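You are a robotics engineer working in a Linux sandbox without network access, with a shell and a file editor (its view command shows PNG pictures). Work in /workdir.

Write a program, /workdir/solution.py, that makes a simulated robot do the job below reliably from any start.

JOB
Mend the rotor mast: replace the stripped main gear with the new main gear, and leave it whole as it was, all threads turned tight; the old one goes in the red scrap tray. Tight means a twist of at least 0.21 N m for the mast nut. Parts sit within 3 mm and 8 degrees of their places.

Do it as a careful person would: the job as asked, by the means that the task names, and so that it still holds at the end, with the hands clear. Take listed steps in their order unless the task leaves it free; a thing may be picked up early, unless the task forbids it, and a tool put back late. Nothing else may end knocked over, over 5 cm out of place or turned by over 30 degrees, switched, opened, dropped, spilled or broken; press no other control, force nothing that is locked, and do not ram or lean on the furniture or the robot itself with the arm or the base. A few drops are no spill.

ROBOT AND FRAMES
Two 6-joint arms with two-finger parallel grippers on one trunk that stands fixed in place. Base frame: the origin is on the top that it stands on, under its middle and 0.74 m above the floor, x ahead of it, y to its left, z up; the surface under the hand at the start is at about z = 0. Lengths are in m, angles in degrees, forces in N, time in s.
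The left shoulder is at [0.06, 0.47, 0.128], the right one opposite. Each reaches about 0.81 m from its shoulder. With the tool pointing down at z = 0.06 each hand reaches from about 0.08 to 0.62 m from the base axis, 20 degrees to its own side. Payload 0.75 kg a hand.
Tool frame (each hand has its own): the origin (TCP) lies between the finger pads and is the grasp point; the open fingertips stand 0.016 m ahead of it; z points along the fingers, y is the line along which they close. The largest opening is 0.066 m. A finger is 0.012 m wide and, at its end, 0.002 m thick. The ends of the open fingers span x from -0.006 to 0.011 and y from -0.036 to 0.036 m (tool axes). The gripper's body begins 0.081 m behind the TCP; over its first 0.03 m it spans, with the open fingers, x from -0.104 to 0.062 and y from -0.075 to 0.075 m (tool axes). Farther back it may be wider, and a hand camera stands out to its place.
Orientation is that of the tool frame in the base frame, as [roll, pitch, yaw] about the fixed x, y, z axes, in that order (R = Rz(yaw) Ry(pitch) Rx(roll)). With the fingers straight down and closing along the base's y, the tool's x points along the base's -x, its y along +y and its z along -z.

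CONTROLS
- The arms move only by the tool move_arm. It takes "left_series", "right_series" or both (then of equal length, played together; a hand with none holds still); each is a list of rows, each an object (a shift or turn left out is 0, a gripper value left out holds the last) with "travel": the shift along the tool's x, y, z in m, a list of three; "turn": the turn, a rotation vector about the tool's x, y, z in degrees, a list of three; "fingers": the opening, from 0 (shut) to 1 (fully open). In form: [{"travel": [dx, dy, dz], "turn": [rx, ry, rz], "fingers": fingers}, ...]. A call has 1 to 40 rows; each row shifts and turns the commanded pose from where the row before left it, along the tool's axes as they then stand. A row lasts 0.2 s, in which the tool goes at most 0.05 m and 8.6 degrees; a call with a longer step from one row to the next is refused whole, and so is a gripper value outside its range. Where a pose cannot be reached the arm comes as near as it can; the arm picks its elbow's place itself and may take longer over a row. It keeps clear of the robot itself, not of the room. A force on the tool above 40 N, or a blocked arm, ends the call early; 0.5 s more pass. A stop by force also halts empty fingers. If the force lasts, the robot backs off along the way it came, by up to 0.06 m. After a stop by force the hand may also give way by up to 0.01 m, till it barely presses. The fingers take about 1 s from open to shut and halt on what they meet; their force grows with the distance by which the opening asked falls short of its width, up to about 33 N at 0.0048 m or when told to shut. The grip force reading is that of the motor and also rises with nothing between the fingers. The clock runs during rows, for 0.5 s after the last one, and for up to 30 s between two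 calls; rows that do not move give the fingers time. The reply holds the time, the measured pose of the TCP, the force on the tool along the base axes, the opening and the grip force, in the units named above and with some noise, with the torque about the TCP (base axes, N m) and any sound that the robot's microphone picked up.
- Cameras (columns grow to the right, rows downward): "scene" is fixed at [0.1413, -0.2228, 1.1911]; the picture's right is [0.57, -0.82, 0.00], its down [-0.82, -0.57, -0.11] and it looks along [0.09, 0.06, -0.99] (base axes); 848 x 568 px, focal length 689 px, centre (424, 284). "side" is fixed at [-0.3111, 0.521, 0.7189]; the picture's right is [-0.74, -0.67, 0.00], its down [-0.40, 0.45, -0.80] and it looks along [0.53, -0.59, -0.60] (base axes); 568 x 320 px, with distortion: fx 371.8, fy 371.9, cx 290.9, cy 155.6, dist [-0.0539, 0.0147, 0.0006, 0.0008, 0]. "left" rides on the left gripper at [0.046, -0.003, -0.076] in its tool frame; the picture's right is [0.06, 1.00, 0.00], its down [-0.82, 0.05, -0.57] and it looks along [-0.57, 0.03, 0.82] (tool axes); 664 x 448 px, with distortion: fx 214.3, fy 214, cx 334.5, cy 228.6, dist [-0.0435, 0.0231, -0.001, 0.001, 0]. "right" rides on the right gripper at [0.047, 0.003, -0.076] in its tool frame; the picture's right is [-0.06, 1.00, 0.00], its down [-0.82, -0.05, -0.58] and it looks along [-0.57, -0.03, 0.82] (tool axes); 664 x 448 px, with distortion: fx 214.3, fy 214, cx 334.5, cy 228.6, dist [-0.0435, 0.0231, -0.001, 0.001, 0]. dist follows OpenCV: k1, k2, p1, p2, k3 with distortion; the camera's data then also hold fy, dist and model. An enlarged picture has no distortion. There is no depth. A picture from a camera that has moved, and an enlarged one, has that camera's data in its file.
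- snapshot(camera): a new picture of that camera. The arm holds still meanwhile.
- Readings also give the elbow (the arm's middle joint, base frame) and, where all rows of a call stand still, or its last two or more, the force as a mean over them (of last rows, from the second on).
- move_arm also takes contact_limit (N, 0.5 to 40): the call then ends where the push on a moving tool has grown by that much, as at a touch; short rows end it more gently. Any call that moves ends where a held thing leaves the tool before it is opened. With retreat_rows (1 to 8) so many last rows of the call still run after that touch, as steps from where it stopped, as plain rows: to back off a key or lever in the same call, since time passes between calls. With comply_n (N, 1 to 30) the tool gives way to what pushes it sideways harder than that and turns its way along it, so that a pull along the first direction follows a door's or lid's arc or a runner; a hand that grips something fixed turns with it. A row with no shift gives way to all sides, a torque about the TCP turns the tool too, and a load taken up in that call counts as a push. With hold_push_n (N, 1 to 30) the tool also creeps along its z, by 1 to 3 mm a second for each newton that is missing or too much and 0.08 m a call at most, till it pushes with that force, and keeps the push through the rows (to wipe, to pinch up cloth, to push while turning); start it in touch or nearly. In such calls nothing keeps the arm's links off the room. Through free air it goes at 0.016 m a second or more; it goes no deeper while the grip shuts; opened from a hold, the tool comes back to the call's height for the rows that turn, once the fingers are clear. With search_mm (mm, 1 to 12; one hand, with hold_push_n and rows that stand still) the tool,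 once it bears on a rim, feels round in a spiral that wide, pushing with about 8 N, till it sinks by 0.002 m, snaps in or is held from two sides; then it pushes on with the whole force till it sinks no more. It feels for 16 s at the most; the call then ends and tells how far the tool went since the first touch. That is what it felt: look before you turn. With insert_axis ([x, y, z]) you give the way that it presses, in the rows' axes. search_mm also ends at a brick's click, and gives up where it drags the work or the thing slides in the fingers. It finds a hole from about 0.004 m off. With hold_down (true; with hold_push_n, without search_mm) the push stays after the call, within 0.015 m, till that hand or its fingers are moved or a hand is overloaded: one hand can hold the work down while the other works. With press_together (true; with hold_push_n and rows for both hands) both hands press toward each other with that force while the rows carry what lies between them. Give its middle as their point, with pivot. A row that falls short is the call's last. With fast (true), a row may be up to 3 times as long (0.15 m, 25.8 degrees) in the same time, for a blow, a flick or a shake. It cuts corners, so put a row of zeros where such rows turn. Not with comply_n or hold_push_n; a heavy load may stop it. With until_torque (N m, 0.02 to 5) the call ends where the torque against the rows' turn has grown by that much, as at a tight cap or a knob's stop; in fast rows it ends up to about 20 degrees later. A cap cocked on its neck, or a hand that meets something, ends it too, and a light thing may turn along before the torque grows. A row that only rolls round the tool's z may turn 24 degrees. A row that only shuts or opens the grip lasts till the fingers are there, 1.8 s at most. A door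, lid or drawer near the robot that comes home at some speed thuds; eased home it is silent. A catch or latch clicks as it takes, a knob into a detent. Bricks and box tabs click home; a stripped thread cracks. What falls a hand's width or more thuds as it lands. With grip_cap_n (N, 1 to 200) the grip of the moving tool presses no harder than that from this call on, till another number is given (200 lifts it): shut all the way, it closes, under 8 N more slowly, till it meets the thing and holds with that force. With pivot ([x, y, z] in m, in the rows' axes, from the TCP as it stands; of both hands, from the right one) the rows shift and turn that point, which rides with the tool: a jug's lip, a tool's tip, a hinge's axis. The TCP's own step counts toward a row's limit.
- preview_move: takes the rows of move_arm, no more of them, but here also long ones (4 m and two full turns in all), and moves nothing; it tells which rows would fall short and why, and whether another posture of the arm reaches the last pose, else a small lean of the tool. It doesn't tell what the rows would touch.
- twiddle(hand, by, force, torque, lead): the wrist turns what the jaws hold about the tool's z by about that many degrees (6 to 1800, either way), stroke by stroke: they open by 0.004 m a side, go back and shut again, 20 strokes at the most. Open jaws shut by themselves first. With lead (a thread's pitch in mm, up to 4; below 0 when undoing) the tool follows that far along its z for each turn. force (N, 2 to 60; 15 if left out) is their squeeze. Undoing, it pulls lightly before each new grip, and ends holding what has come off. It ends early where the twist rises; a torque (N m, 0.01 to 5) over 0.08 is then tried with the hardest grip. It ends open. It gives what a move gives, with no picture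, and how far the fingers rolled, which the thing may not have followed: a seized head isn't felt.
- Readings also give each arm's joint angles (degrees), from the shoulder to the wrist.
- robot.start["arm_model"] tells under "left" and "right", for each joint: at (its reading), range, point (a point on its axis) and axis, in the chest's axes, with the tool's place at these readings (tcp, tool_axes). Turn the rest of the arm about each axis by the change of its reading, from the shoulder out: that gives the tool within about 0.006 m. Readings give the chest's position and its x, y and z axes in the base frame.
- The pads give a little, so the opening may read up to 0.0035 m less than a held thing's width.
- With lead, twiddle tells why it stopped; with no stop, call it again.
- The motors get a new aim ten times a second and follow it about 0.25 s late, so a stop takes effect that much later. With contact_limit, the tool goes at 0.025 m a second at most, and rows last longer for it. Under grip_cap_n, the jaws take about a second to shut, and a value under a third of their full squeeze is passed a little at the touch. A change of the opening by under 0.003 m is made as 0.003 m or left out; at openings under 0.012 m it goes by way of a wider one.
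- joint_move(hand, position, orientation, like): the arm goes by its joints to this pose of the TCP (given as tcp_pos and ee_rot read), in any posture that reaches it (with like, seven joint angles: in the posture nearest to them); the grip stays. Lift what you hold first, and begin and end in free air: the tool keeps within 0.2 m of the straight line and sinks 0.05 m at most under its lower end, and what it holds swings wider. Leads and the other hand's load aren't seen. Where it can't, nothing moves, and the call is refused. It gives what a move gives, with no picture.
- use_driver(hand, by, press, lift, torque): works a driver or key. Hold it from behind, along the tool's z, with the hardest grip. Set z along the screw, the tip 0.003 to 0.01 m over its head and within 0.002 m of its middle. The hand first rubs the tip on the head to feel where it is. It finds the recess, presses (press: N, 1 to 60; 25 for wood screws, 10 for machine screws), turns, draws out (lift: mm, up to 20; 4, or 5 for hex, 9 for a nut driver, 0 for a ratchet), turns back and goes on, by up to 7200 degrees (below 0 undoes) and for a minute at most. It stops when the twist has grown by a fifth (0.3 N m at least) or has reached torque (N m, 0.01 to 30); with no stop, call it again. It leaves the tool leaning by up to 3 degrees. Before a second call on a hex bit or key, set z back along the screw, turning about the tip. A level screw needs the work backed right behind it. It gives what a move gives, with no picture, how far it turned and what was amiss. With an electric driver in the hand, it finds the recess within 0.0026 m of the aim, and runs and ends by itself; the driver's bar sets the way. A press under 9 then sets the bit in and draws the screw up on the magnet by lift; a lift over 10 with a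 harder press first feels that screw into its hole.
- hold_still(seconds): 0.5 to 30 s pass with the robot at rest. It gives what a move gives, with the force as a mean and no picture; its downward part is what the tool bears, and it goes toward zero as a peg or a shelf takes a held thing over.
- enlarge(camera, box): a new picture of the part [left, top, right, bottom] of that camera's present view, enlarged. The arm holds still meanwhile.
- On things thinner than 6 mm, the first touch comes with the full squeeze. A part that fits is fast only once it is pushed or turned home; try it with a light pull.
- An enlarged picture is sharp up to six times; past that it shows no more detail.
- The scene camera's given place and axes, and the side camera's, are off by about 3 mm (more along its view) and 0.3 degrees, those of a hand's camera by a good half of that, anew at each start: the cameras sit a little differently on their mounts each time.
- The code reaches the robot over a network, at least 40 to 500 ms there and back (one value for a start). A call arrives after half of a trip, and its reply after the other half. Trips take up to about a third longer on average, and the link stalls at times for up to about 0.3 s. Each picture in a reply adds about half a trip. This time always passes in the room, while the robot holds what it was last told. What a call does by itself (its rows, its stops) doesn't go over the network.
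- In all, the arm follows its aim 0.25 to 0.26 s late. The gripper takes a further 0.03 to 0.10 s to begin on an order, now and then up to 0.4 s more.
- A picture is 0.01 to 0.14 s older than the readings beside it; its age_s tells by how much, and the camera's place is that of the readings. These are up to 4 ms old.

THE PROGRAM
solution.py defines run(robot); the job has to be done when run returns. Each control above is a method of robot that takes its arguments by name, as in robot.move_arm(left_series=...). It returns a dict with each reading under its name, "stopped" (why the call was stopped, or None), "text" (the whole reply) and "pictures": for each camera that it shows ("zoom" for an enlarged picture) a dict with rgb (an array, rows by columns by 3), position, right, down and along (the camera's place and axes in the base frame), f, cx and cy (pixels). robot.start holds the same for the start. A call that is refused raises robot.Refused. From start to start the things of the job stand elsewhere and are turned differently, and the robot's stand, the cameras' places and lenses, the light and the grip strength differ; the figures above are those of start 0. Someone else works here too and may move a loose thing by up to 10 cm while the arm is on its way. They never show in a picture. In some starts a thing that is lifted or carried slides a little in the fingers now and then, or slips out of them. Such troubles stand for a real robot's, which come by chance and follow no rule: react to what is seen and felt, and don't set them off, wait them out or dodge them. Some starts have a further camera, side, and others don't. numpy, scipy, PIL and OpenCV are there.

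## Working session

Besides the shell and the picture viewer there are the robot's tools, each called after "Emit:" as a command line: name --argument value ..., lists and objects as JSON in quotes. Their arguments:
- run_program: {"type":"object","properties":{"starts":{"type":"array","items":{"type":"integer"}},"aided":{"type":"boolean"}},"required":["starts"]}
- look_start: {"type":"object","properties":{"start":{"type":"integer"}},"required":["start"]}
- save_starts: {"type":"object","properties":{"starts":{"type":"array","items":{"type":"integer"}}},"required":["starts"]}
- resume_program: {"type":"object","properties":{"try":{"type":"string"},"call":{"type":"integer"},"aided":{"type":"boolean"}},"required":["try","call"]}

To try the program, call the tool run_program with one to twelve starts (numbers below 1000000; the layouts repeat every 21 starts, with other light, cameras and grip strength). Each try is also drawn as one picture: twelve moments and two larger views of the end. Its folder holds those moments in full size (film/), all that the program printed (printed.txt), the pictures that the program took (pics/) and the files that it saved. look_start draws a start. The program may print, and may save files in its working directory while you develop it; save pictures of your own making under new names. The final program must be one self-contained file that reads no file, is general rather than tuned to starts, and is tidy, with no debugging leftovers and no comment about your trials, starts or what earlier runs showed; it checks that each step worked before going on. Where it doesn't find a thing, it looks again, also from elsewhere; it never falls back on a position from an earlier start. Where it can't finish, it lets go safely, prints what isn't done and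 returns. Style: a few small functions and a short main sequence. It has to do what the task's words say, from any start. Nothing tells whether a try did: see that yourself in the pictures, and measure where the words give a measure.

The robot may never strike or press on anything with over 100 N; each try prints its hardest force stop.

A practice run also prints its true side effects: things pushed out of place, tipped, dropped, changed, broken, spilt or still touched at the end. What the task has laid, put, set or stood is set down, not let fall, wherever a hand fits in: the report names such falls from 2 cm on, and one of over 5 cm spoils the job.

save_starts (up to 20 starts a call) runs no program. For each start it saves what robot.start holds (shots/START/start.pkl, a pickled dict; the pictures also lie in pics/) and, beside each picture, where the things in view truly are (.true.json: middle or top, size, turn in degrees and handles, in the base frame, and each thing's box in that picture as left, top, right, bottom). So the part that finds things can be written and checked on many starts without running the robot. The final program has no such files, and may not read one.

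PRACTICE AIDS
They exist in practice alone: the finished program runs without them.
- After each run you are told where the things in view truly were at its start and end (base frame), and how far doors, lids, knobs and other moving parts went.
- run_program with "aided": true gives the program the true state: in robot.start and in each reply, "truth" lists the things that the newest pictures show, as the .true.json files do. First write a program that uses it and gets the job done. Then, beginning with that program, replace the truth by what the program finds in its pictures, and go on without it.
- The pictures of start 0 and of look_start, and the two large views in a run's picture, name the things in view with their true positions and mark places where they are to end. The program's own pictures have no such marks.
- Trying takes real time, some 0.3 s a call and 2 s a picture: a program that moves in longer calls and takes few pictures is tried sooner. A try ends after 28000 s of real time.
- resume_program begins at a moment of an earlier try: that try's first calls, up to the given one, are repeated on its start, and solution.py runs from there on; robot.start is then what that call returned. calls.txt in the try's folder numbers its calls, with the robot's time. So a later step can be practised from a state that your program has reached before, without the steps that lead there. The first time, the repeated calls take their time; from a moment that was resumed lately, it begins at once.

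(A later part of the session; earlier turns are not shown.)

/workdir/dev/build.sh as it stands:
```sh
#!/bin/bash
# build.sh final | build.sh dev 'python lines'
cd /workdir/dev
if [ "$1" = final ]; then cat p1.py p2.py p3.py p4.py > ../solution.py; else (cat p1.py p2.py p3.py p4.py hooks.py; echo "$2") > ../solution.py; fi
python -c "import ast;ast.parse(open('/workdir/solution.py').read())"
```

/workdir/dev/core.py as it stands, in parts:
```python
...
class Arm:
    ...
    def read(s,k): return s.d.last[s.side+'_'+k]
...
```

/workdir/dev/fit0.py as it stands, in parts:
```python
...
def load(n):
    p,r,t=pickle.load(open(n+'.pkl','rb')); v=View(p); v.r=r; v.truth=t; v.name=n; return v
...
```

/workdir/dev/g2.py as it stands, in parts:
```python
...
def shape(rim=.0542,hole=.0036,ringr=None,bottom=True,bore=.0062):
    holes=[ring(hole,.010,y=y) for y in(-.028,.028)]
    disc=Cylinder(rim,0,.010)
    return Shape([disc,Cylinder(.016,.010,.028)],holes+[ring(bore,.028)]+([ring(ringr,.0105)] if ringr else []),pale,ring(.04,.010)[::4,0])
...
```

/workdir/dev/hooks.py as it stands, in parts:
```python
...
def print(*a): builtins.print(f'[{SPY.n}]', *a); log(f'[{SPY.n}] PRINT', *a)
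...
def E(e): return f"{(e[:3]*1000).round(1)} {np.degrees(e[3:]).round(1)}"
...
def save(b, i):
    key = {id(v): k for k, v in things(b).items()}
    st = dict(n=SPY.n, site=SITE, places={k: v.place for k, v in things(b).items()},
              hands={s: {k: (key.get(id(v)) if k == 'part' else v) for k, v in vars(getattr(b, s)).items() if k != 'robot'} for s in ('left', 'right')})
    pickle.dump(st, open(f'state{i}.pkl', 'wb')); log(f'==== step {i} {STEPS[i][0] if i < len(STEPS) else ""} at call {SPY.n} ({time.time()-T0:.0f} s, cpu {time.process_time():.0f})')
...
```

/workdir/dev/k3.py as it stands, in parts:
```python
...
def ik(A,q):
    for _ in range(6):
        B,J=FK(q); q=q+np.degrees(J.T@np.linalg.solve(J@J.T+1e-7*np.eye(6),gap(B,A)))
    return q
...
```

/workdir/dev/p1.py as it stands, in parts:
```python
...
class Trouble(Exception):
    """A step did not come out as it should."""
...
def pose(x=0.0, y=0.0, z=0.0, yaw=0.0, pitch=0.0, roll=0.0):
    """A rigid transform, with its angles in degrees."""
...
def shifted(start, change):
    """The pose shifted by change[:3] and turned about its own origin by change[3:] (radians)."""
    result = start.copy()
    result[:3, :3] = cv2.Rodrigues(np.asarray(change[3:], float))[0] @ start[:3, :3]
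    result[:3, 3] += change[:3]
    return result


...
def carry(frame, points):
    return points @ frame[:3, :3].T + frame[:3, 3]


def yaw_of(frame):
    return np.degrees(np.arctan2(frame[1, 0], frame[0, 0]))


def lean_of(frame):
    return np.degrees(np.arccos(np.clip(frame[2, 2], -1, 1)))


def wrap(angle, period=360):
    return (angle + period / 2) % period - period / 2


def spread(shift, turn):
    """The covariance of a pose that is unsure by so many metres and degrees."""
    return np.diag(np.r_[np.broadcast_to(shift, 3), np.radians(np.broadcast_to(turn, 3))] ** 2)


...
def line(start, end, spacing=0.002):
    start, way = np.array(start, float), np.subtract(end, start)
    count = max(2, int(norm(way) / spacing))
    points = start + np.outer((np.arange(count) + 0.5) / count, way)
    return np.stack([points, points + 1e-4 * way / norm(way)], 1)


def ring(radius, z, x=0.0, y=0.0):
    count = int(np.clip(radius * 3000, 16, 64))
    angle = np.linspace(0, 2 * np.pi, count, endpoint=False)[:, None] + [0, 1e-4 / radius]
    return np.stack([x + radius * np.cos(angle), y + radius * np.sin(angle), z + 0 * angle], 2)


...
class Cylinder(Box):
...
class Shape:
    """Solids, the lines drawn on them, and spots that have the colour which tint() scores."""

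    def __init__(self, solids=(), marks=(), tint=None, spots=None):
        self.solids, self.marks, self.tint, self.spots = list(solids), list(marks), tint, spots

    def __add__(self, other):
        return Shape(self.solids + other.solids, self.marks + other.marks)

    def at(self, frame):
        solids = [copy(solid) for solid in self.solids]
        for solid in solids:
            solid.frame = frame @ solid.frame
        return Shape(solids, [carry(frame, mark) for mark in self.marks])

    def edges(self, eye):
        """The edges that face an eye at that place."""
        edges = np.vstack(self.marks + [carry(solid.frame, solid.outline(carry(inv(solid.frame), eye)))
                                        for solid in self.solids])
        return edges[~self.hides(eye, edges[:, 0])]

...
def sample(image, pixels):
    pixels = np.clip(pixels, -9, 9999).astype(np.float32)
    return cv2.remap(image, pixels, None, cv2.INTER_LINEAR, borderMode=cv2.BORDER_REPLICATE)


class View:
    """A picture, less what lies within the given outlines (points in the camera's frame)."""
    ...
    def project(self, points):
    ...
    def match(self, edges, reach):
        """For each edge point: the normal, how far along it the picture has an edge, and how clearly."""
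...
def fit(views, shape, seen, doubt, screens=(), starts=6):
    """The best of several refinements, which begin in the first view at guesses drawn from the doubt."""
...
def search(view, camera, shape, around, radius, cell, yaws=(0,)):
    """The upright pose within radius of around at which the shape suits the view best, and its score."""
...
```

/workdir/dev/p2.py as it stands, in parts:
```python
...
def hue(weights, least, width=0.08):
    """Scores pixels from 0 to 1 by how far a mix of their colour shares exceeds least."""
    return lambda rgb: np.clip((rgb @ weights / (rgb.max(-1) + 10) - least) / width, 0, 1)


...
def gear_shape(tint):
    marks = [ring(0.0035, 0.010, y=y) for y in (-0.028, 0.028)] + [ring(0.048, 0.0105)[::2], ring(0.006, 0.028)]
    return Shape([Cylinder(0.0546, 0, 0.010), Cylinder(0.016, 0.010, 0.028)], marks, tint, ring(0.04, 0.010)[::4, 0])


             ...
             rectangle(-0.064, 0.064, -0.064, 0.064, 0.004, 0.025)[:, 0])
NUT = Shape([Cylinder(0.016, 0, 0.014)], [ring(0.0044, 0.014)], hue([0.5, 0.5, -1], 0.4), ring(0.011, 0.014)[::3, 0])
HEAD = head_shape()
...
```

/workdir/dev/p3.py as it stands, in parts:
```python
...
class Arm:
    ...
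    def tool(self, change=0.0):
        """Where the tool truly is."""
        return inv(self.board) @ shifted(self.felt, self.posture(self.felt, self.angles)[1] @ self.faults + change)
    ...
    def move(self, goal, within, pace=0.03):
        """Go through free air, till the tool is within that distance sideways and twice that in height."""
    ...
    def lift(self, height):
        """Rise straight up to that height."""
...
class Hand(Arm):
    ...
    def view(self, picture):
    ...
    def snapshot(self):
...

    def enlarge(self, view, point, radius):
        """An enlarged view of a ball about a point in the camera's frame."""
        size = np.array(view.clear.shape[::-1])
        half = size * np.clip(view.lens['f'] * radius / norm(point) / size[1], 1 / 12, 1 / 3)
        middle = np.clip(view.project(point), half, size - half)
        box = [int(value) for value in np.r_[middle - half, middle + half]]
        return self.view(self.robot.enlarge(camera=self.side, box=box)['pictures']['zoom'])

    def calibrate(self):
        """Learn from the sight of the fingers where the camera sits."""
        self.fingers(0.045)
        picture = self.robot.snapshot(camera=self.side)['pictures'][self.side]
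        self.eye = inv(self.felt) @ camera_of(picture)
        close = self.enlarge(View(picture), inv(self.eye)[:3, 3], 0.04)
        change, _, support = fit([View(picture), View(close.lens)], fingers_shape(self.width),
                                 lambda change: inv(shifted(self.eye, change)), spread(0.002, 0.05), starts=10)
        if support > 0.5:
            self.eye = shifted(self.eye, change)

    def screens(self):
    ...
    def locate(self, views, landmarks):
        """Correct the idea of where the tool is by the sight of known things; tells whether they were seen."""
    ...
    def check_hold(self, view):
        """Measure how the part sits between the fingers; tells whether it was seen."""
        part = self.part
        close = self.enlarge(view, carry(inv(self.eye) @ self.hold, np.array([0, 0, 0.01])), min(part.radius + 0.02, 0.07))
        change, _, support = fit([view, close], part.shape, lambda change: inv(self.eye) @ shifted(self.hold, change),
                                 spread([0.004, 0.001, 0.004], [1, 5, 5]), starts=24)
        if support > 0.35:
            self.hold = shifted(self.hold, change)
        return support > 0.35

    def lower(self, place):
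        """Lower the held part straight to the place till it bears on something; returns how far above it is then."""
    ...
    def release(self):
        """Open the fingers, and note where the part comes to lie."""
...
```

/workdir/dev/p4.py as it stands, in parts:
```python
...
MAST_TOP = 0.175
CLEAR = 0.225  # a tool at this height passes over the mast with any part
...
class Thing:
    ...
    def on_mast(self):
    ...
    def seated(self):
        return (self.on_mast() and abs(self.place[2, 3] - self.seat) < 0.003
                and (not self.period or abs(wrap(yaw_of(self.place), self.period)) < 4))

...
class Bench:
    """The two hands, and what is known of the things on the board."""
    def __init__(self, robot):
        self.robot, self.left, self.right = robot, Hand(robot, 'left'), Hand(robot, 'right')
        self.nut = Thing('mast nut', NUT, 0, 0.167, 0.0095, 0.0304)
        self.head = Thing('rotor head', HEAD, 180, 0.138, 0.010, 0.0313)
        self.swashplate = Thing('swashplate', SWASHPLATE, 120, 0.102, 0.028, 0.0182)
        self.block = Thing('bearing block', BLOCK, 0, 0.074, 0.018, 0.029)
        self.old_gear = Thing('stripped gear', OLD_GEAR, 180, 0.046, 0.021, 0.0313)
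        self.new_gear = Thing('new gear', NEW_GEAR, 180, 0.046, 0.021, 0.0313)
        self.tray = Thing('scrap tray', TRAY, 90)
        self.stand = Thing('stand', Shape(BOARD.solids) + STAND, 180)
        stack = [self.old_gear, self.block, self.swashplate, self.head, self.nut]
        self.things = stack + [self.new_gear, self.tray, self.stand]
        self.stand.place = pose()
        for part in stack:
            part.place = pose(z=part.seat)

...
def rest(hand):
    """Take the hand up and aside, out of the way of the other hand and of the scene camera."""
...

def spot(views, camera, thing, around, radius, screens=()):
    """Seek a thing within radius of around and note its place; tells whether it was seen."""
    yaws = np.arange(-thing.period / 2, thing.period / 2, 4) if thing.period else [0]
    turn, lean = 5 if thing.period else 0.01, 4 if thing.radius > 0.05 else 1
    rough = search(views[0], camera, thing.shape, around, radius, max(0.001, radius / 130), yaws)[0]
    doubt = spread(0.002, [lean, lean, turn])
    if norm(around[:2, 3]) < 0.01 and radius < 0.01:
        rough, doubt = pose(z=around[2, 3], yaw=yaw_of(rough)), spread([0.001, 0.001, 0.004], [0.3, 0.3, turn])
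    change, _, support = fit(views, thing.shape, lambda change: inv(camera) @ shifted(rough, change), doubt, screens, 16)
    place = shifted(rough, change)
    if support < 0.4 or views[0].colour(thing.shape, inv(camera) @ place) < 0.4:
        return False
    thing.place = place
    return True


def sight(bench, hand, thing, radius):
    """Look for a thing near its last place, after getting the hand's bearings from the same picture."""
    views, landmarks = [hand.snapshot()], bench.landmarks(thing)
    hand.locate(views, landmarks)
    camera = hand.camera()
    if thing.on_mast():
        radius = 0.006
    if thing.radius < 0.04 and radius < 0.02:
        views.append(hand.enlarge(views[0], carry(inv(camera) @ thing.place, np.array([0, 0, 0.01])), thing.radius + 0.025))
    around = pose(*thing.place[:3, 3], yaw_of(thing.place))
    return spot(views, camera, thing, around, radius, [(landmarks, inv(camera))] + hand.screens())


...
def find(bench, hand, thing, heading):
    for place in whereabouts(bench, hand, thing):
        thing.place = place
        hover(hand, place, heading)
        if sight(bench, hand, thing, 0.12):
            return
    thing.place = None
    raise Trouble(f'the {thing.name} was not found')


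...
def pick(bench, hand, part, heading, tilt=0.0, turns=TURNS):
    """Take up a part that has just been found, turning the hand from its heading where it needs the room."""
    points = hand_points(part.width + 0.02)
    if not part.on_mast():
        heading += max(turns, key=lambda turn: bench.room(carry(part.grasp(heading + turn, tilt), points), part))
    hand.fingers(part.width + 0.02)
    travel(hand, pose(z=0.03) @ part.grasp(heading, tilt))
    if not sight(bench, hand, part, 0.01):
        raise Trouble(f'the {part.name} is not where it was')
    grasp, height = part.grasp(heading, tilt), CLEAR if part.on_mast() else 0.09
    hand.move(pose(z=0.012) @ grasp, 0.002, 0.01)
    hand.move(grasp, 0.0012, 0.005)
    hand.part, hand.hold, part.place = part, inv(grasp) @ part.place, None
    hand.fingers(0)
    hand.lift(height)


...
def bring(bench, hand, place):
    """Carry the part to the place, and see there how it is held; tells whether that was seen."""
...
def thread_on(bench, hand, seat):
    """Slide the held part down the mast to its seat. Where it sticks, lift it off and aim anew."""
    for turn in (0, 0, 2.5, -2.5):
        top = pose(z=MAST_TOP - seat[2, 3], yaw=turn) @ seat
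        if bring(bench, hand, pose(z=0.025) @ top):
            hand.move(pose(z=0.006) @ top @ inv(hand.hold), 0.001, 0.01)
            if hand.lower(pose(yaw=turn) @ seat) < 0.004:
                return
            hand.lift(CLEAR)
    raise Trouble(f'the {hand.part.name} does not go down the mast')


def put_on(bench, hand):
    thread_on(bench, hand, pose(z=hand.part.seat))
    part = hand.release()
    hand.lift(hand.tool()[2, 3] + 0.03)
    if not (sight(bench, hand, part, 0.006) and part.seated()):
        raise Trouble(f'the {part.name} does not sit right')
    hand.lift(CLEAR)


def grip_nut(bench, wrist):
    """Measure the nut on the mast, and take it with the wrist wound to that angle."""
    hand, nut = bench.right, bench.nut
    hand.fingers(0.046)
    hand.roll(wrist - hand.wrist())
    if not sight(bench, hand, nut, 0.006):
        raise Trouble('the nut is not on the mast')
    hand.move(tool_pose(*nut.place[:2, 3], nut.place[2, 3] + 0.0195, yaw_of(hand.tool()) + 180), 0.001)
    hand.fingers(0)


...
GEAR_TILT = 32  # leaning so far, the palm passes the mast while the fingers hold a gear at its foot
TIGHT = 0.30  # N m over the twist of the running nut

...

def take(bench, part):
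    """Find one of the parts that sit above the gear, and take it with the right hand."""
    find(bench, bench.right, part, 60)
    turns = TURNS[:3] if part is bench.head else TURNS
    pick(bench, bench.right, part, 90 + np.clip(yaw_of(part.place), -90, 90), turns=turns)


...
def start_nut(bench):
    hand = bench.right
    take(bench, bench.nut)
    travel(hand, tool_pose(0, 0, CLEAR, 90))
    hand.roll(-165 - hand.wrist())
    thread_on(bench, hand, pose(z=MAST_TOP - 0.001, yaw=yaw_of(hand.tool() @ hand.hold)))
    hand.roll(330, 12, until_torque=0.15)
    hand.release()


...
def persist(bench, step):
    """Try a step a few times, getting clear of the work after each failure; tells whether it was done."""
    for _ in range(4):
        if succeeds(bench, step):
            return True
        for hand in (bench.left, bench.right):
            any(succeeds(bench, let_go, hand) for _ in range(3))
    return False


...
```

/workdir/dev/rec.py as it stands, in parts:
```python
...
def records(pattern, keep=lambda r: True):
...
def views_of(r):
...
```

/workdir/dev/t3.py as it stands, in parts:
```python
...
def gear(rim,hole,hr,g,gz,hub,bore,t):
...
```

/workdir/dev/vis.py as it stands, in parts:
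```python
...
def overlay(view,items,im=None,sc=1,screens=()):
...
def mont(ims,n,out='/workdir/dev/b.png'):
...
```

```bash
cd /workdir/runs; grep -h "\] spot " 022_*/log.txt | python -c "
import sys,re,collections,numpy as np
G=collections.defaultdict(list)
for l in sys.stdin:
    m=re.match(r'\[(\d+)\] spot (.*) (True|False) r([\d.]+) c([-\d.]+) s([\d.]+) t([-\d.]+)',l)
    G[m[2],m[4]].append((m[3]=='True',float(m[5]),float(m[6]),float(m[7])))
for k,v in sorted(G.items()):
    v=np.array(v); ok=v[v[:,0]>0]; print(k,len(ok),'/',len(v),'support',np.sort(ok[:,2])[:4],'tint',np.sort(ok[:,3])[:4],'| fails',v[v[:,0]==0][:,2:].tolist())
"; for s in 022_start*; do echo $s $(grep "spot rotor head" $s/log.txt | tail -1 | sed 's/.*\] y/y/') '|' $(grep "spot swashplate" $s/log.txt | tail -1 | sed 's/.*\] y/y/'); done; grep -h "look True\|look False" 022_*/log.txt | awk '{print $3, $4}' | sort | uniq -c | head -14; sed -n '415,421p' 022_start3/calls.txt | cut -c1-200
```

```text
('bearing block', '0.006') 38 / 38 support [0.67 0.74 0.75 0.76] tint [0.77 0.77 0.77 0.77] | fails []
('bearing block', '0.01') 13 / 13 support [0.77 0.78 0.84 0.84] tint [1. 1. 1. 1.] | fails []
('bearing block', '0.12') 13 / 13 support [0.83 0.85 0.86 0.87] tint [1. 1. 1. 1.] | fails []
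('mast nut', '0.006') 192 / 192 support [0.63 0.64 0.65 0.74] tint [1. 1. 1. 1.] | fails []
('mast nut', '0.01') 12 / 12 support [0.72 0.74 0.76 0.77] tint [1. 1. 1. 1.] | fails []
('mast nut', '0.12') 12 / 13 support [0.77 0.79 0.79 0.8 ] tint [0.44 0.45 0.47 0.48] | fails [[0.8, 0.37]]
('mast nut', '0.45') 1 / 1 support [0.91] tint [1.] | fails []
('new gear', '0.006') 13 / 13 support [0.6  0.6  0.62 0.65] tint [1. 1. 1. 1.] | fails []
('new gear', '0.01') 32 / 34 support [0.55 0.56 0.59 0.59] tint [1. 1. 1. 1.] | fails [[0.09, -1.0], [0.27, -1.0]]
('new gear', '0.12') 34 / 34 support [0.55 0.56 0.56 0.57] tint [1. 1. 1. 1.] | fails []
('new gear', '0.45') 12 / 12 support [0.66 0.67 0.7  0.72] tint [1. 1. 1. 1.] | fails []
('rotor head', '0.006') 48 / 48 support [0.64 0.66 0.67 0.68] tint [0.66 0.67 0.69 0.7 ] | fails []
('rotor head', '0.01') 14 / 14 support [0.63 0.64 0.66 0.69] tint [0.96 0.96 0.96 0.96] | fails []
('rotor head', '0.12') 14 / 14 support [0.66 0.67 0.68 0.7 ] tint [0.99 1.   1.   1.  ] | fails []
('scrap tray', '0.12') 26 / 26 support [0.9  0.92 0.94 0.94] tint [0.8  0.8  0.89 0.95] | fails []
('scrap tray', '0.45') 12 / 12 support [0.93 0.94 0.95 0.95] tint [1. 1. 1. 1.] | fails []
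('stripped gear', '0.006') 28 / 28 support [0.62 0.64 0.65 0.65] tint [0.88 0.88 0.9  0.9 ] | fails []
('stripped gear', '0.12') 12 / 12 support [0.6  0.65 0.65 0.66] tint [1. 1. 1. 1.] | fails []
('swashplate', '0.006') 48 / 48 support [0.7  0.72 0.72 0.73] tint [0.81 0.81 0.84 0.84] | fails []
('swashplate', '0.01') 14 / 14 support [0.67 0.68 0.7  0.72] tint [0.94 0.96 0.98 0.99] | fails []
('swashplate', '0.12') 14 / 14 support [0.84 0.84 0.85 0.85] tint [1. 1. 1. 1.] | fails []
022_start0 y0.1 l0.1 |est-true [-1.1 -0.1 0.2] ty0.0 tt0 | y-0.2 l0.2 |est-true [-0.5 0.1 0.2] ty0.0 tt0
022_start10 y0.1 l0.1 |est-true [-0.2 0.2 -0.1] ty0.0 tt0 | y-0.3 l0.2 |est-true [0.3 0.1 0.1] ty0.0 tt0
022_start11 y-0.2 l0.1 |est-true [-0.1 -0.7 0.5] ty0.0 tt0 | y-0.3 l0.2 |est-true [ 0. -0.2 0. ] ty0.0 tt0
022_start15 y-0.2 l0.0 |est-true [-0.2 0.9 0.7] ty0.0 tt0 | y0.7 l0.2 |est-true [-0.4 0.2 0.3] ty0.0 tt0
022_start17 y-0.1 l0.1 |est-true [-0.5 0.5 0.5] ty0.0 tt0 | y-0.3 l0.2 |est-true [-0.6 0.5 0. ] ty0.0 tt0
022_start19 y0.3 l0.0 |est-true [-0.3 0.6 0.1] ty0.0 tt0 | y-0.6 l0.2 |est-true [-0.5 -0.2 0.2] ty0.0 tt0
022_start2 y-0.3 l0.0 |est-true [-0.4 -0.2 1.3] ty0.0 tt0 | y-0.2 l0.2 |est-true [0.3 0.3 0.4] ty0.0 tt0
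022_start3 y0.1 l0.0 |est-true [-0.5 1.4 -2.4] ty0.0 tt0 | y-0.2 l0.2 |est-true [-0.4 0.9 -0.1] ty0.0 tt0
022_start5 y0.3 l0.0 |est-true [-0.3 -0.2 -0.4] ty0.0 tt0 | y-0.0 l0.1 |est-true [ 0.2 -0.1 -0.1] ty0.0 tt0
022_start6 y-1.1 l0.0 |est-true [-0.1 0.8 -1.8] ty-1.0 tt0 | y1.2 l0.2 |est-true [-0. -0.4 0.2] ty0.0 tt0
022_start8 y-0.4 l0.1 |est-true [-0.3 -0. 0.3] ty-1.0 tt0 | y0.6 l0.1 |est-true [ 0.2 -0.5 -0.1] ty0.0 tt0
022_start9 y-0.0 l0.1 |est-true [-0.1 1.7 -1. ] ty0.0 tt0 | y-0.2 l0.2 |est-true [-0.6 -0.2 0.2] ty0.0 tt0
      1 True s0.39
      3 True s0.40
      6 True s0.41
      1 True s0.42
      6 True s0.43
      2 True s0.44
      4 True s0.45
      1 True s0.46
      2 True s0.47
      1 True s0.48
      1 True s0.52
      3 True s0.53
      7 True s0.54
      4 True s0.55
415 668.5 s enlarge
416 670.6 s move_arm
417 672.4 s move_arm
418 673.4 s move_arm
419 674.2 s move_arm
420 675.2 s move_arm
421 676.0 s move_arm
```

```bash
cd /workdir/dev; cat > n1.py <<'E'
from rec import *
ims=[]
for r in records('022_*',lambda r:r['thing']=='mast nut' and r['radius']==0.12):
    V=views_of(r); t=r['truth']['mast nut']; pl=pose(*np.subtract(t['centre'][:2],r['site']),.010)
    fr=inv(r['camera'])@pl; px=V[0].project(carry(fr,NUT.spots)[None]); c=sample(V[0].image,px)[0]
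    print(r['run'],r['n'],c.mean(0).round(),(c@[.5,.5,-1]/(c.max(-1)+10)).round(2))
    u=px[0].mean(0).astype(int); im=V[0].lens['rgb'][max(u[1]-40,0):u[1]+40,max(u[0]-40,0):u[0]+40]; ims.append(cv2.resize(im,None,fx=2.3,fy=2.3,interpolation=cv2.INTER_CUBIC))
k=0
for r in records('022_start1*',lambda r:r['thing']=='bearing block' and r['radius']==0.01):
    V=views_of(r); ims.append(cv2.resize(V[1].lens['rgb'][:,110:557],(184*2,184*2))[92:276,92:276]) 
    k+=1
    if k==1: big=V[1].lens['rgb']
mont(ims,7); Image.fromarray(big).save('a.png')
E
python n1.py
```

```text
022_start0 374 [255. 253. 141.] [0.13 0.21 0.32 0.49 0.57 0.59 0.61 0.61 0.58 0.44 0.18]
022_start10 443 [251. 248. 160.] [0.08 0.12 0.18 0.27 0.41 0.5  0.54 0.55 0.54 0.39 0.15]
022_start10 450 [248. 246. 153.] [0.12 0.18 0.3  0.46 0.53 0.54 0.55 0.53 0.45 0.23 0.11]
022_start11 410 [255. 251. 139.] [0.14 0.21 0.32 0.48 0.58 0.6  0.61 0.6  0.57 0.41 0.18]
022_start15 531 [255. 254. 158.] [0.18 0.24 0.34 0.43 0.49 0.51 0.51 0.5  0.4  0.27 0.16]
022_start17 428 [255. 253. 156.] [0.12 0.18 0.29 0.41 0.49 0.53 0.53 0.54 0.51 0.32 0.13]
022_start19 392 [255. 249. 145.] [0.21 0.29 0.4  0.49 0.53 0.54 0.54 0.52 0.45 0.29 0.19]
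022_start2 383 [255. 250. 153.] [0.14 0.2  0.3  0.39 0.48 0.55 0.55 0.55 0.5  0.33 0.16]
022_start3 498 [254. 236.  99.] [0.45 0.52 0.55 0.58 0.58 0.6  0.6  0.59 0.58 0.55 0.47]
022_start5 430 [222. 226. 129.] [0.17 0.24 0.33 0.43 0.5  0.54 0.55 0.55 0.52 0.38 0.2 ]
022_start6 425 [255. 253. 148.] [0.12 0.19 0.29 0.43 0.55 0.58 0.59 0.59 0.55 0.36 0.15]
022_start8 469 [254. 249. 138.] [0.21 0.29 0.4  0.5  0.55 0.56 0.57 0.54 0.51 0.38 0.2 ]
022_start9 445 [254. 252. 126.] [0.28 0.36 0.45 0.51 0.54 0.57 0.59 0.6  0.57 0.49 0.3 ]
```

View /workdir/dev/b.png

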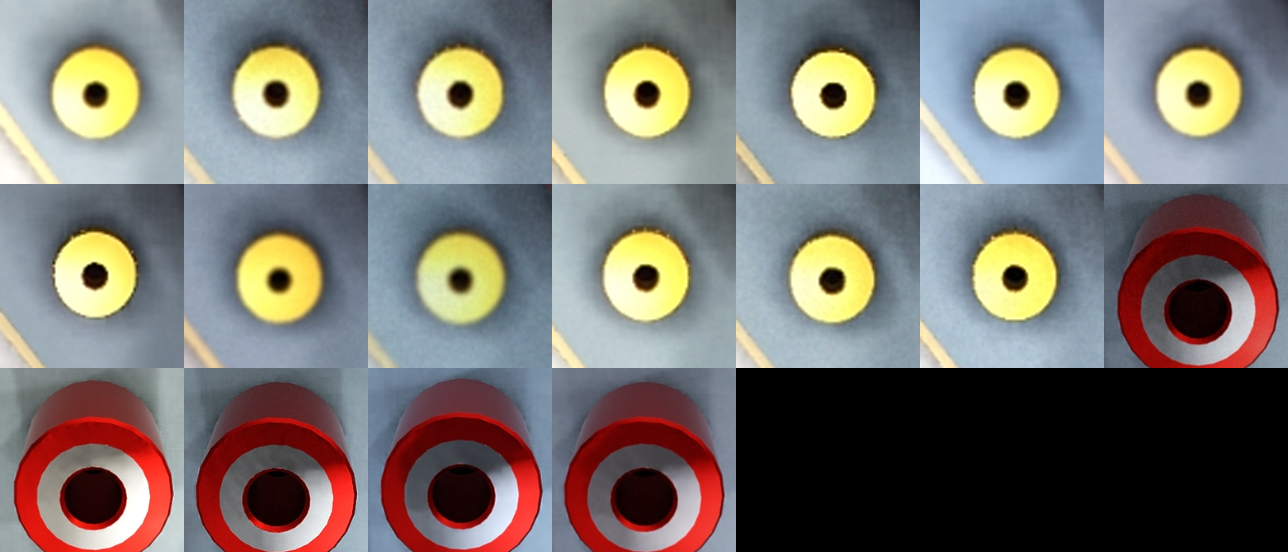

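```bash
cd /workdir/dev; mkdir -p old/v022; cp p?.py hooks.py old/v022/; python - <<'E'
import re
def sub(f,a,b):
    s=open(f).read(); assert s.count(a)==1,(f,a,s.count(a)); open(f,'w').write(s.replace(a,b))
sub('p1.py','''    """Solids, the lines drawn on them, and spots that have the colour which tint() scores."""

    def __init__(self, solids=(), marks=(), tint=None, spots=None):
        self.solids, self.marks, self.tint, self.spots = list(solids), list(marks), tint, spots
''','''    """Solids, the lines drawn on them, and spots that have the colour which tint() scores.
    A close-up is a finer shape that stands in for this one at short range."""

    def __init__(self, solids=(), marks=(), tint=None, spots=None, close_up=None):
        self.solids, self.marks = list(solids), list(marks)
        self.tint, self.spots, self.close_up = tint, spots, close_up
''')
sub('p1.py','''        """The edges that face an eye at that place."""
''','''        """The edges that face an eye at that place."""
        if self.close_up and norm(eye) < 0.17:
            return self.close_up.edges(eye)
''')
sub('p2.py','''    marks = [ring(0.0035, 0.010, y=y) for y in (-0.028, 0.028)] + [ring(0.048, 0.0105)[::2], ring(0.006, 0.028)]
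    return Shape([Cylinder(0.0546, 0, 0.010), Cylinder(0.016, 0.010, 0.028)], marks, tint, ring(0.04, 0.010)[::4, 0])
''','''    hub, bore, rim = Cylinder(0.016, 0.0097, 0.0286), ring(0.0054, 0.028), ring(0.0481, 0.0106)
    holes, sinks = ([ring(radius, 0.010, y=y) for y in (-0.028, 0.028)] for radius in (0.0035, 0.0044))
    spokes = [carry(pose(yaw=yaw), line((0.018, y, 0.011), (0.046, y, 0.011), 0.003))
              for yaw, y in product(range(0, 360, 60), (-0.0015, 0.0015))]
    close_up = Shape([hub], [bore, rim, ring(0.0546, 0.010)[::2]] + sinks + spokes)
    return Shape([hub, Cylinder(0.0546, 0, 0.010)], [bore, rim[::2]] + holes, tint, ring(0.04, 0.010)[::4, 0], close_up)
''')
sub('p2.py','hue([0.5, 0.5, -1], 0.4), ring(0.011','hue([0.5, 0.5, -1], 0.25), ring(0.011')
sub('p3.py','''        change, _, support = fit([view, close], part.shape, lambda change: inv(self.eye) @ shifted(self.hold, change),
                                 spread([0.004, 0.001, 0.004], [1, 5, 5]), starts=24)
''','''        on_axis = np.kron(spread(0.004, 5)[2:4, 2:4], np.outer(self.hold[:3, 2], self.hold[:3, 2]))
        change, _, support = fit([view, close], part.shape, lambda change: inv(self.eye) @ shifted(self.hold, change),
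                                 spread([0.0025, 0.001, 0.0025], [1, 5, 1]) + on_axis, starts=40)
''')
sub('p4.py','''def spot(views, camera, thing, around, radius, screens=()):
    """Seek a thing within radius of around and note its place; tells whether it was seen."""
    yaws = np.arange(-thing.period / 2, thing.period / 2, 4) if thing.period else [0]
    turn, lean = 5 if thing.period else 0.01, 4 if thing.radius > 0.05 else 1
    rough = search(views[0], camera, thing.shape, around, radius, max(0.001, radius / 130), yaws)[0]
    doubt = spread(0.002, [lean, lean, turn])
    if norm(around[:2, 3]) < 0.01 and radius < 0.01:
''','''def spot(views, camera, thing, around, radius, turned=True, screens=()):
    """Seek a thing, perhaps turned, within radius of around and note its place; tells whether it was seen."""
    yaws = np.arange(-thing.period / 2, thing.period / 2, 4) if thing.period and turned else [0]
    turn, lean = 3 if thing.period else 0.01, 4 if thing.radius > 0.05 else 1
    rough = search(views[0], camera, thing.shape, around, radius, max(0.001, radius / 130), yaws)[0]
    doubt = spread(0.002, [lean, lean, turn])
    if norm(around[:2, 3]) < 0.01 and radius < 0.01:
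''')
sub('p4.py','''def sight(bench, hand, thing, radius):
    """Look for a thing near its last place, after getting the hand's bearings from the same picture."""
    views, landmarks = [hand.snapshot()], bench.landmarks(thing)
    hand.locate(views, landmarks)
    camera = hand.camera()
    if thing.on_mast():
        radius = 0.006
''','''def sight(bench, hand, thing, afresh=False):
    """Measure a thing's place, after getting the hand's bearings from the same picture.
    Sought afresh, it may have been shifted and turned."""
    views, landmarks = [hand.snapshot()], bench.landmarks(thing)
    hand.locate(views, landmarks)
    camera, radius = hand.camera(), 0.006 if thing.on_mast() else 0.12 if afresh else 0.01
''')
sub('p4.py','around, radius, [(landmarks, inv(camera))] + hand.screens())','around, radius, afresh, [(landmarks, inv(camera))] + hand.screens())')
sub('p4.py','if sight(bench, hand, thing, 0.12):','if sight(bench, hand, thing, afresh=True):')
sub('p4.py','if not sight(bench, hand, part, 0.01):','if not sight(bench, hand, part):')
sub('p4.py','if not sight(bench, hand, nut, 0.006):','if not sight(bench, hand, nut):')
sub('p4.py','''    for turn in (0, 0, 2.5, -2.5):
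        top = pose(z=MAST_TOP - seat[2, 3], yaw=turn) @ seat
        if bring(bench, hand, pose(z=0.025) @ top):
            hand.move(pose(z=0.006) @ top @ inv(hand.hold), 0.001, 0.01)
            if hand.lower(pose(yaw=turn) @ seat) < 0.004:
                return
            hand.lift(CLEAR)
    raise Trouble(f'the {hand.part.name} does not go down the mast')


def put_on(bench, hand):
    thread_on(bench, hand, pose(z=hand.part.seat))
    part = hand.release()
    hand.lift(hand.tool()[2, 3] + 0.03)
    if not (sight(bench, hand, part, 0.006) and part.seated()):
        raise Trouble(f'the {part.name} does not sit right')
    hand.lift(CLEAR)
''','''    top, taken = pose(z=MAST_TOP - seat[2, 3]) @ seat, hand.hold
    for _ in range(3):
        if bring(bench, hand, pose(z=0.025) @ top):
            if lean_of(inv(taken) @ hand.hold) > 6:
                raise Trouble(f'the {hand.part.name} has tipped between the fingers')
            hand.move(pose(z=0.006) @ top @ inv(hand.hold), 0.001, 0.01)
            if hand.lower(seat) < 0.004:
                return hand.part
            hand.lift(CLEAR)
    raise Trouble(f'the {hand.part.name} does not go down the mast')


def check_seat(bench, hand, part, afresh):
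    if not (sight(bench, hand, part, afresh) and part.seated()):
        raise Trouble(f'the {part.name} does not sit right')
''')
sub('p4.py','''        put_on(bench, hand)
    rest(hand)
''','''        thread_on(bench, hand, pose(z=gear.seat))
        hand.release()
        hand.lift(hand.tool()[2, 3] + 0.03)
        check_seat(bench, hand, gear, afresh=False)
    rest(hand)
''')
sub('p4.py','''    take(bench, part)
    put_on(bench, bench.right)
''','''    hand = bench.right
    take(bench, part)
    thread_on(bench, hand, pose(z=part.seat))
    hand.release()
    hand.lift(CLEAR)
    check_seat(bench, hand, part, afresh=True)
''')
sub('p4.py','''        if not (sight(bench, hand, part, 0.006) and part.seated()):
            raise Trouble(f'the {part.name} does not sit right')
    rest(hand)
''','''        check_seat(bench, hand, part, afresh=True)
    rest(hand)
''')
sub('p4.py','                return hand.part\n','                return\n')
sub('p4.py','abs(self.place[2, 3] - self.seat) < 0.003','abs(self.place[2, 3] - self.seat) < 0.004')
sub('p4.py','0.102, 0.028, 0.0182','0.102, 0.0298, 0.0182')
sub('p4.py','TIGHT = 0.30','TIGHT = 0.33')
sub('p4.py','''    for _ in range(4):
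        if succeeds''','''    for _ in range(6):
        if succeeds''')
E
cat > s1.py <<'E'
from rec import *
import collections,sys
NAMES = {'stripped gear': 'stripped main gear', 'new gear': 'main gear'}
HALF = {'mast nut': .007, 'rotor head': .0145, 'swashplate': .018, 'bearing block': .014, 'stripped gear': .014, 'new gear': .014, 'scrap tray': .0125}
class R: start={'arm_model':{'left':0,'right':0}}
Hand=lambda *a:None
import vis; vis.Hand=Hand
B=Bench(R); T={t.name:t for t in B.things}
res=collections.defaultdict(list)
for r in records(sys.argv[1],lambda r:r['radius']<0.2 and (r['thing']!='mast nut' or r['radius']>.007) and r['thing']!='scrap tray'):
    t=r['truth'].get(NAMES.get(r['thing'],r['thing']))
    if not t: continue
    V=views_of(r); th=T[r['thing']]
    for k,v in r['places'].items(): getattr(B,k).place=v
    far=r['radius']>.1 or r['camera'][2,3]>.28
    around=r['around'] if far else pose(*r['around'][:3,3],t['yaw']+90+np.random.default_rng(r['n']).normal()*2)
    ok=spot(V,r['camera'],th,around,r['radius'],far,[(B.landmarks(th),inv(r['camera']))])
    key=(r['thing'],r['radius'],far)
    if not ok: res[key].append(None); print('fail',r['run'],r['n'],key); continue
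    c=carry(th.place,np.array([-.004*(th.name=='swashplate'),0,HALF[th.name]]))+[*r['site'],0]
    e=np.r_[(c-t['centre'])*1000,wrap(yaw_of(th.place)-t['yaw']-90,th.period) if th.period else 0,lean_of(th.place)-t['tilt']]
    res[key].append(e)
    if abs(e[3])>3 or abs(e[:3]).max()>2.5: print(r['run'],r['n'],key,e.round(1),flush=True)
pickle.dump(dict(res),open(sys.argv[2],'wb'))
E
(python s1.py '022_start1*' a.pkl > o1.txt & python s1.py '022_start[02-9]' b.pkl > o2.txt; wait); cat o1.txt o2.txt; python - <<'E'
import pickle,numpy as np
a=pickle.load(open('a.pkl','rb'));b=pickle.load(open('b.pkl','rb'))
for k in sorted(a):
    v=a[k]+b.get(k,[]); E=np.array([e for e in v if e is not None]); print(k,len(E),'/',len(v),'mean',E.mean(0).round(2),'sd',E.std(0).round(2))
E
```

```text
022_start11 96 ('rotor head', 0.006, np.True_) [ 0.   0.9 -2.5  0.1  0. ]
022_start11 121 ('swashplate', 0.006, np.True_) [-0.1  0.5 -0.8 -4.2  0.1]
022_start11 219 ('new gear', 0.01, np.False_) [ 0.1  0.2 -0.7 -3.1 -2.4]
022_start11 356 ('rotor head', 0.12, True) [ 0.1  0.5 -2.8  0.2  1. ]
fail 022_start17 253 ('new gear', 0.01, np.False_)
022_start17 302 ('new gear', 0.01, np.False_) [-1.3  3.8  3.2 -1.   2.3]
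022_start0 343 ('rotor head', 0.12, True) [-0.2  1.3 -3.2  0.1  1. ]
022_start0 349 ('rotor head', 0.01, np.False_) [-0.5  1.3 -2.5  0.1  0.4]
022_start3 95 ('rotor head', 0.006, np.True_) [ 0.   0.9 -3.2  0.2  0. ]
022_start3 467 ('rotor head', 0.12, True) [-0.3  0.6 -3.4 -0.1  0.8]
022_start3 494 ('rotor head', 0.006, np.False_) [-0.6  1.2 -3.   0.3  0. ]
022_start5 100 ('rotor head', 0.006, np.True_) [ 0.2  0.8 -3.7  0.1  0. ]
022_start5 124 ('rotor head', 0.12, True) [ 0.3 -0.2 -2.9 -0.   1.1]
022_start5 245 ('new gear', 0.01, np.False_) [ 1.9 -0.5 -2.7  0.7  1. ]
022_start5 398 ('rotor head', 0.12, True) [ 0.5  1.1 -3.1 -0.1  0.5]
022_start5 404 ('rotor head', 0.01, np.False_) [ 0.1  1.3 -2.9 -0.   1.2]
022_start5 426 ('rotor head', 0.006, np.False_) [-0.1  1.2 -2.8  0.2  0. ]
fail 022_start6 244 ('new gear', 0.01, np.False_)
('bearing block', 0.006, np.False_) 25 / 25 mean [-0.21 -0.2   0.75  0.    0.07] sd [0.33 0.32 0.23 0.   0.04]
('bearing block', 0.006, np.True_) 13 / 13 mean [-0.16 -0.34  1.33  0.    0.05] sd [0.22 0.17 0.26 0.   0.03]
('bearing block', 0.01, np.False_) 13 / 13 mean [-0.4   0.22  1.22  0.    0.35] sd [0.32 0.3  0.25 0.   0.08]
('bearing block', 0.12, True) 13 / 13 mean [-0.17  0.41  0.1   0.    0.2 ] sd [0.36 0.32 0.3  0.   0.08]
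('mast nut', 0.01, np.False_) 12 / 12 mean [-0.32  0.34 -0.27  0.    0.18] sd [0.39 0.53 0.48 0.   0.08]
('mast nut', 0.12, True) 13 / 13 mean [ 0.28  0.72 -1.65  0.    0.1 ] sd [0.3  0.48 0.27 0.   0.06]
('new gear', 0.006, np.False_) 13 / 13 mean [-0.11  0.24 -0.13  0.03  0.15] sd [0.42 0.54 0.64 0.28 0.05]
('new gear', 0.01, np.False_) 32 / 34 mean [ 0.08  0.05 -0.16 -0.23  0.8 ] sd [0.56 0.85 0.86 0.96 0.82]
('new gear', 0.12, True) 34 / 34 mean [-0.05  0.49  0.86 -0.28  1.32] sd [0.57 0.67 0.7  0.71 0.77]
('rotor head', 0.006, np.False_) 24 / 24 mean [-0.21  0.29 -1.44  0.11  0.08] sd [0.3  0.46 0.52 0.12 0.04]
('rotor head', 0.006, np.True_) 24 / 24 mean [-0.29  0.41 -0.91  0.07  0.06] sd [0.28 0.58 1.23 0.18 0.03]
('rotor head', 0.01, np.False_) 14 / 14 mean [-0.12  0.21 -1.31  0.04  0.85] sd [0.31 0.51 0.61 0.14 0.57]
('rotor head', 0.12, True) 14 / 14 mean [-0.04  0.49 -1.98  0.02  0.83] sd [0.31 0.5  1.01 0.15 0.21]
('stripped gear', 0.006, np.False_) 14 / 14 mean [-0.03 -0.12 -0.4   0.03  0.15] sd [0.24 0.42 0.34 0.22 0.03]
('stripped gear', 0.006, np.True_) 14 / 14 mean [ 0.32 -0.37  0.98  0.86  0.02] sd [0.28 0.31 0.64 1.56 0.01]
('stripped gear', 0.12, True) 12 / 12 mean [ 0.06  0.18  0.1  -0.54  1.2 ] sd [0.35 0.28 0.42 0.51 0.19]
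('swashplate', 0.006, np.False_) 32 / 32 mean [-0.2   0.04  0.21  0.07  0.16] sd [0.28 0.3  0.17 0.45 0.05]
('swashplate', 0.006, np.True_) 16 / 16 mean [-0.12  0.18 -0.43 -0.33  0.17] sd [0.21 0.21 0.22 1.29 0.11]
('swashplate', 0.01, np.False_) 14 / 14 mean [-0.04  0.43 -0.94 -0.    0.42] sd [0.43 0.31 0.57 0.31 0.22]
('swashplate', 0.12, True) 14 / 14 mean [-0.16  1.09 -1.44 -0.08  0.48] sd [0.27 0.35 0.34 0.38 0.14]
```

```bash
cd /workdir/dev; cat > h1.py <<'E'
from rec import *
ims=[]
for r in records('022_start[58]',lambda r:r['thing']=='rotor head' and r['radius']<0.02):
    V=views_of(r); t=r['truth']['rotor head']; pl=pose(*np.subtract(t['centre'][:2],r['site']),t['centre'][2]-.0145,t['yaw']+90)
    fr=inv(r['camera'])@pl; v=V[0]
    u=v.project(carry(fr,np.array([0,0,.02]))).astype(int); h=int(v.lens['f']*.05/norm(fr[:3,3])); sc=220/h
    v.lens['rgb']=(255*(v.lens['rgb']/255)**.6).astype(np.uint8)
    im=overlay(v,[(HEAD,fr)],sc=sc); c=(u*sc).astype(int); im=np.pad(im,((330,330),(330,330),(0,0)))[c[1]+330-150:c[1]+330+150,c[0]:c[0]+660]; ims.append(im); print(r['run'],r['n'],len(V))
mont(ims[:3]+ims[5:8],2)
E
python h1.py
```

```text
022_start5 100 1
022_start5 104 1
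022_start5 130 1
022_start5 404 1
022_start5 426 1
022_start5 520 1
022_start8 95 1
022_start8 99 1
022_start8 447 1
022_start8 465 1
022_start8 553 1
```

View /workdir/dev/b.png

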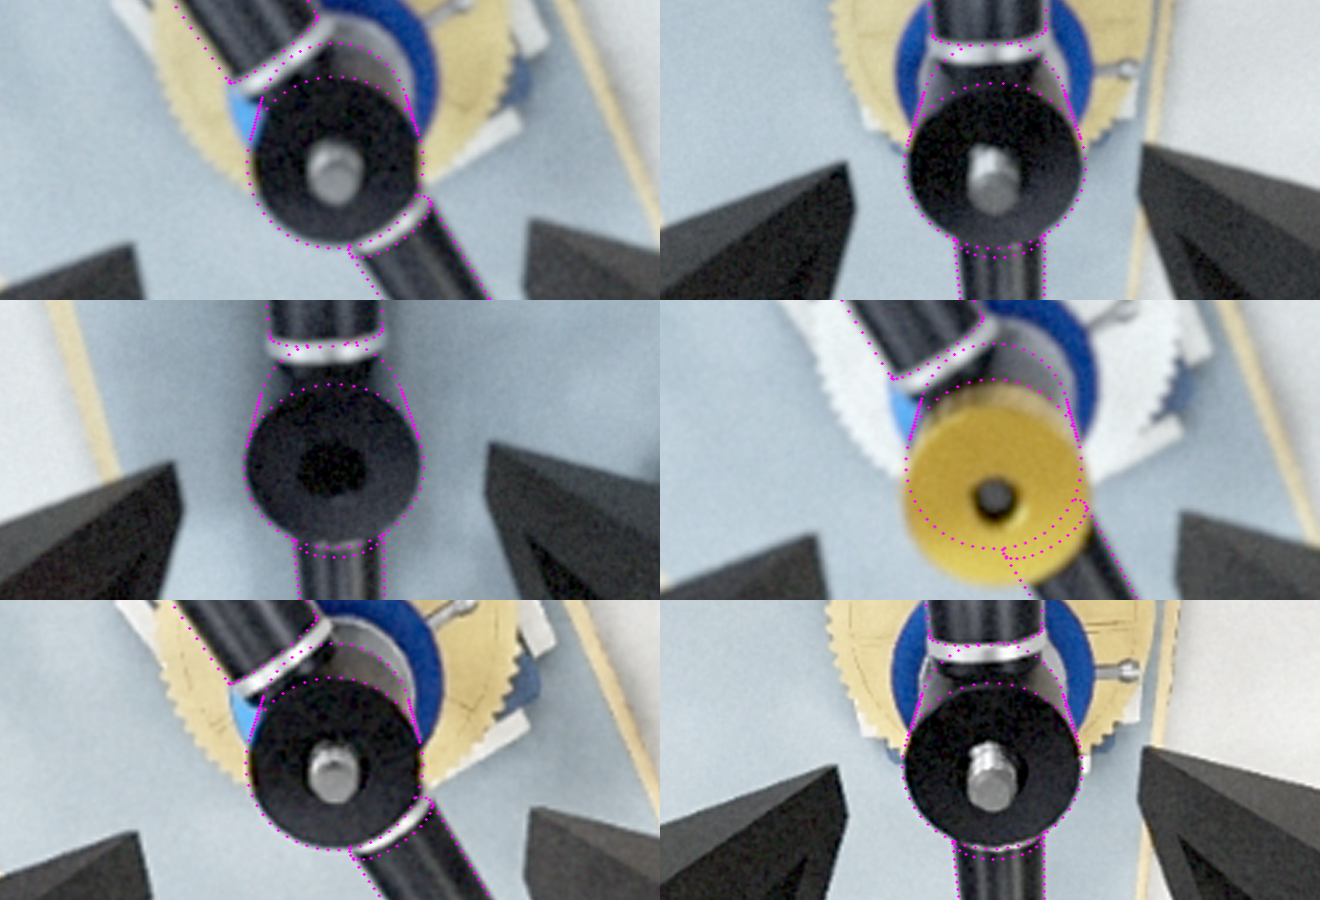

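```bash
cd /workdir/dev; python - <<'E'
def sub(f,a,b):
    s=open(f).read(); assert s.count(a)==1,(f,a,s.count(a)); open(f,'w').write(s.replace(a,b))
sub('p3.py','''    def enlarge(self, view, point, radius):
        """An enlarged view of a ball about a point in the camera's frame."""
        size = np.array(view.clear.shape[::-1])
        half = size * np.clip(view.lens['f'] * radius / norm(point) / size[1], 1 / 12, 1 / 3)
''','''    def enlarge(self, view, frame, radius):
        """An enlarged view of a thing of that radius, which is at that pose in the camera's frame."""
        size, point = np.array(view.clear.shape[::-1]), carry(frame, np.array([0, 0, 0.01]))
        half = size * np.clip(view.lens['f'] * min(radius + 0.022, 0.07) / norm(point) / size[1], 1 / 12, 1 / 3)
''')
sub('p3.py','self.enlarge(View(picture), inv(self.eye)[:3, 3], 0.04)','self.enlarge(View(picture), inv(self.eye) @ pose(z=-0.01), 0.018)')
sub('p3.py','self.enlarge(view, carry(inv(self.eye) @ self.hold, np.array([0, 0, 0.01])), min(part.radius + 0.02, 0.07))','self.enlarge(view, inv(self.eye) @ self.hold, part.radius)')
sub('p4.py','''    if thing.radius < 0.04 and radius < 0.02:
        views.append(hand.enlarge(views[0], carry(inv(camera) @ thing.place, np.array([0, 0, 0.01])), thing.radius + 0.025))
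''','''    if radius < 0.02:
        views.append(hand.enlarge(views[0], inv(camera) @ thing.place, thing.radius))
''')
E
./build.sh dev ''
```

```text
(no output)
```

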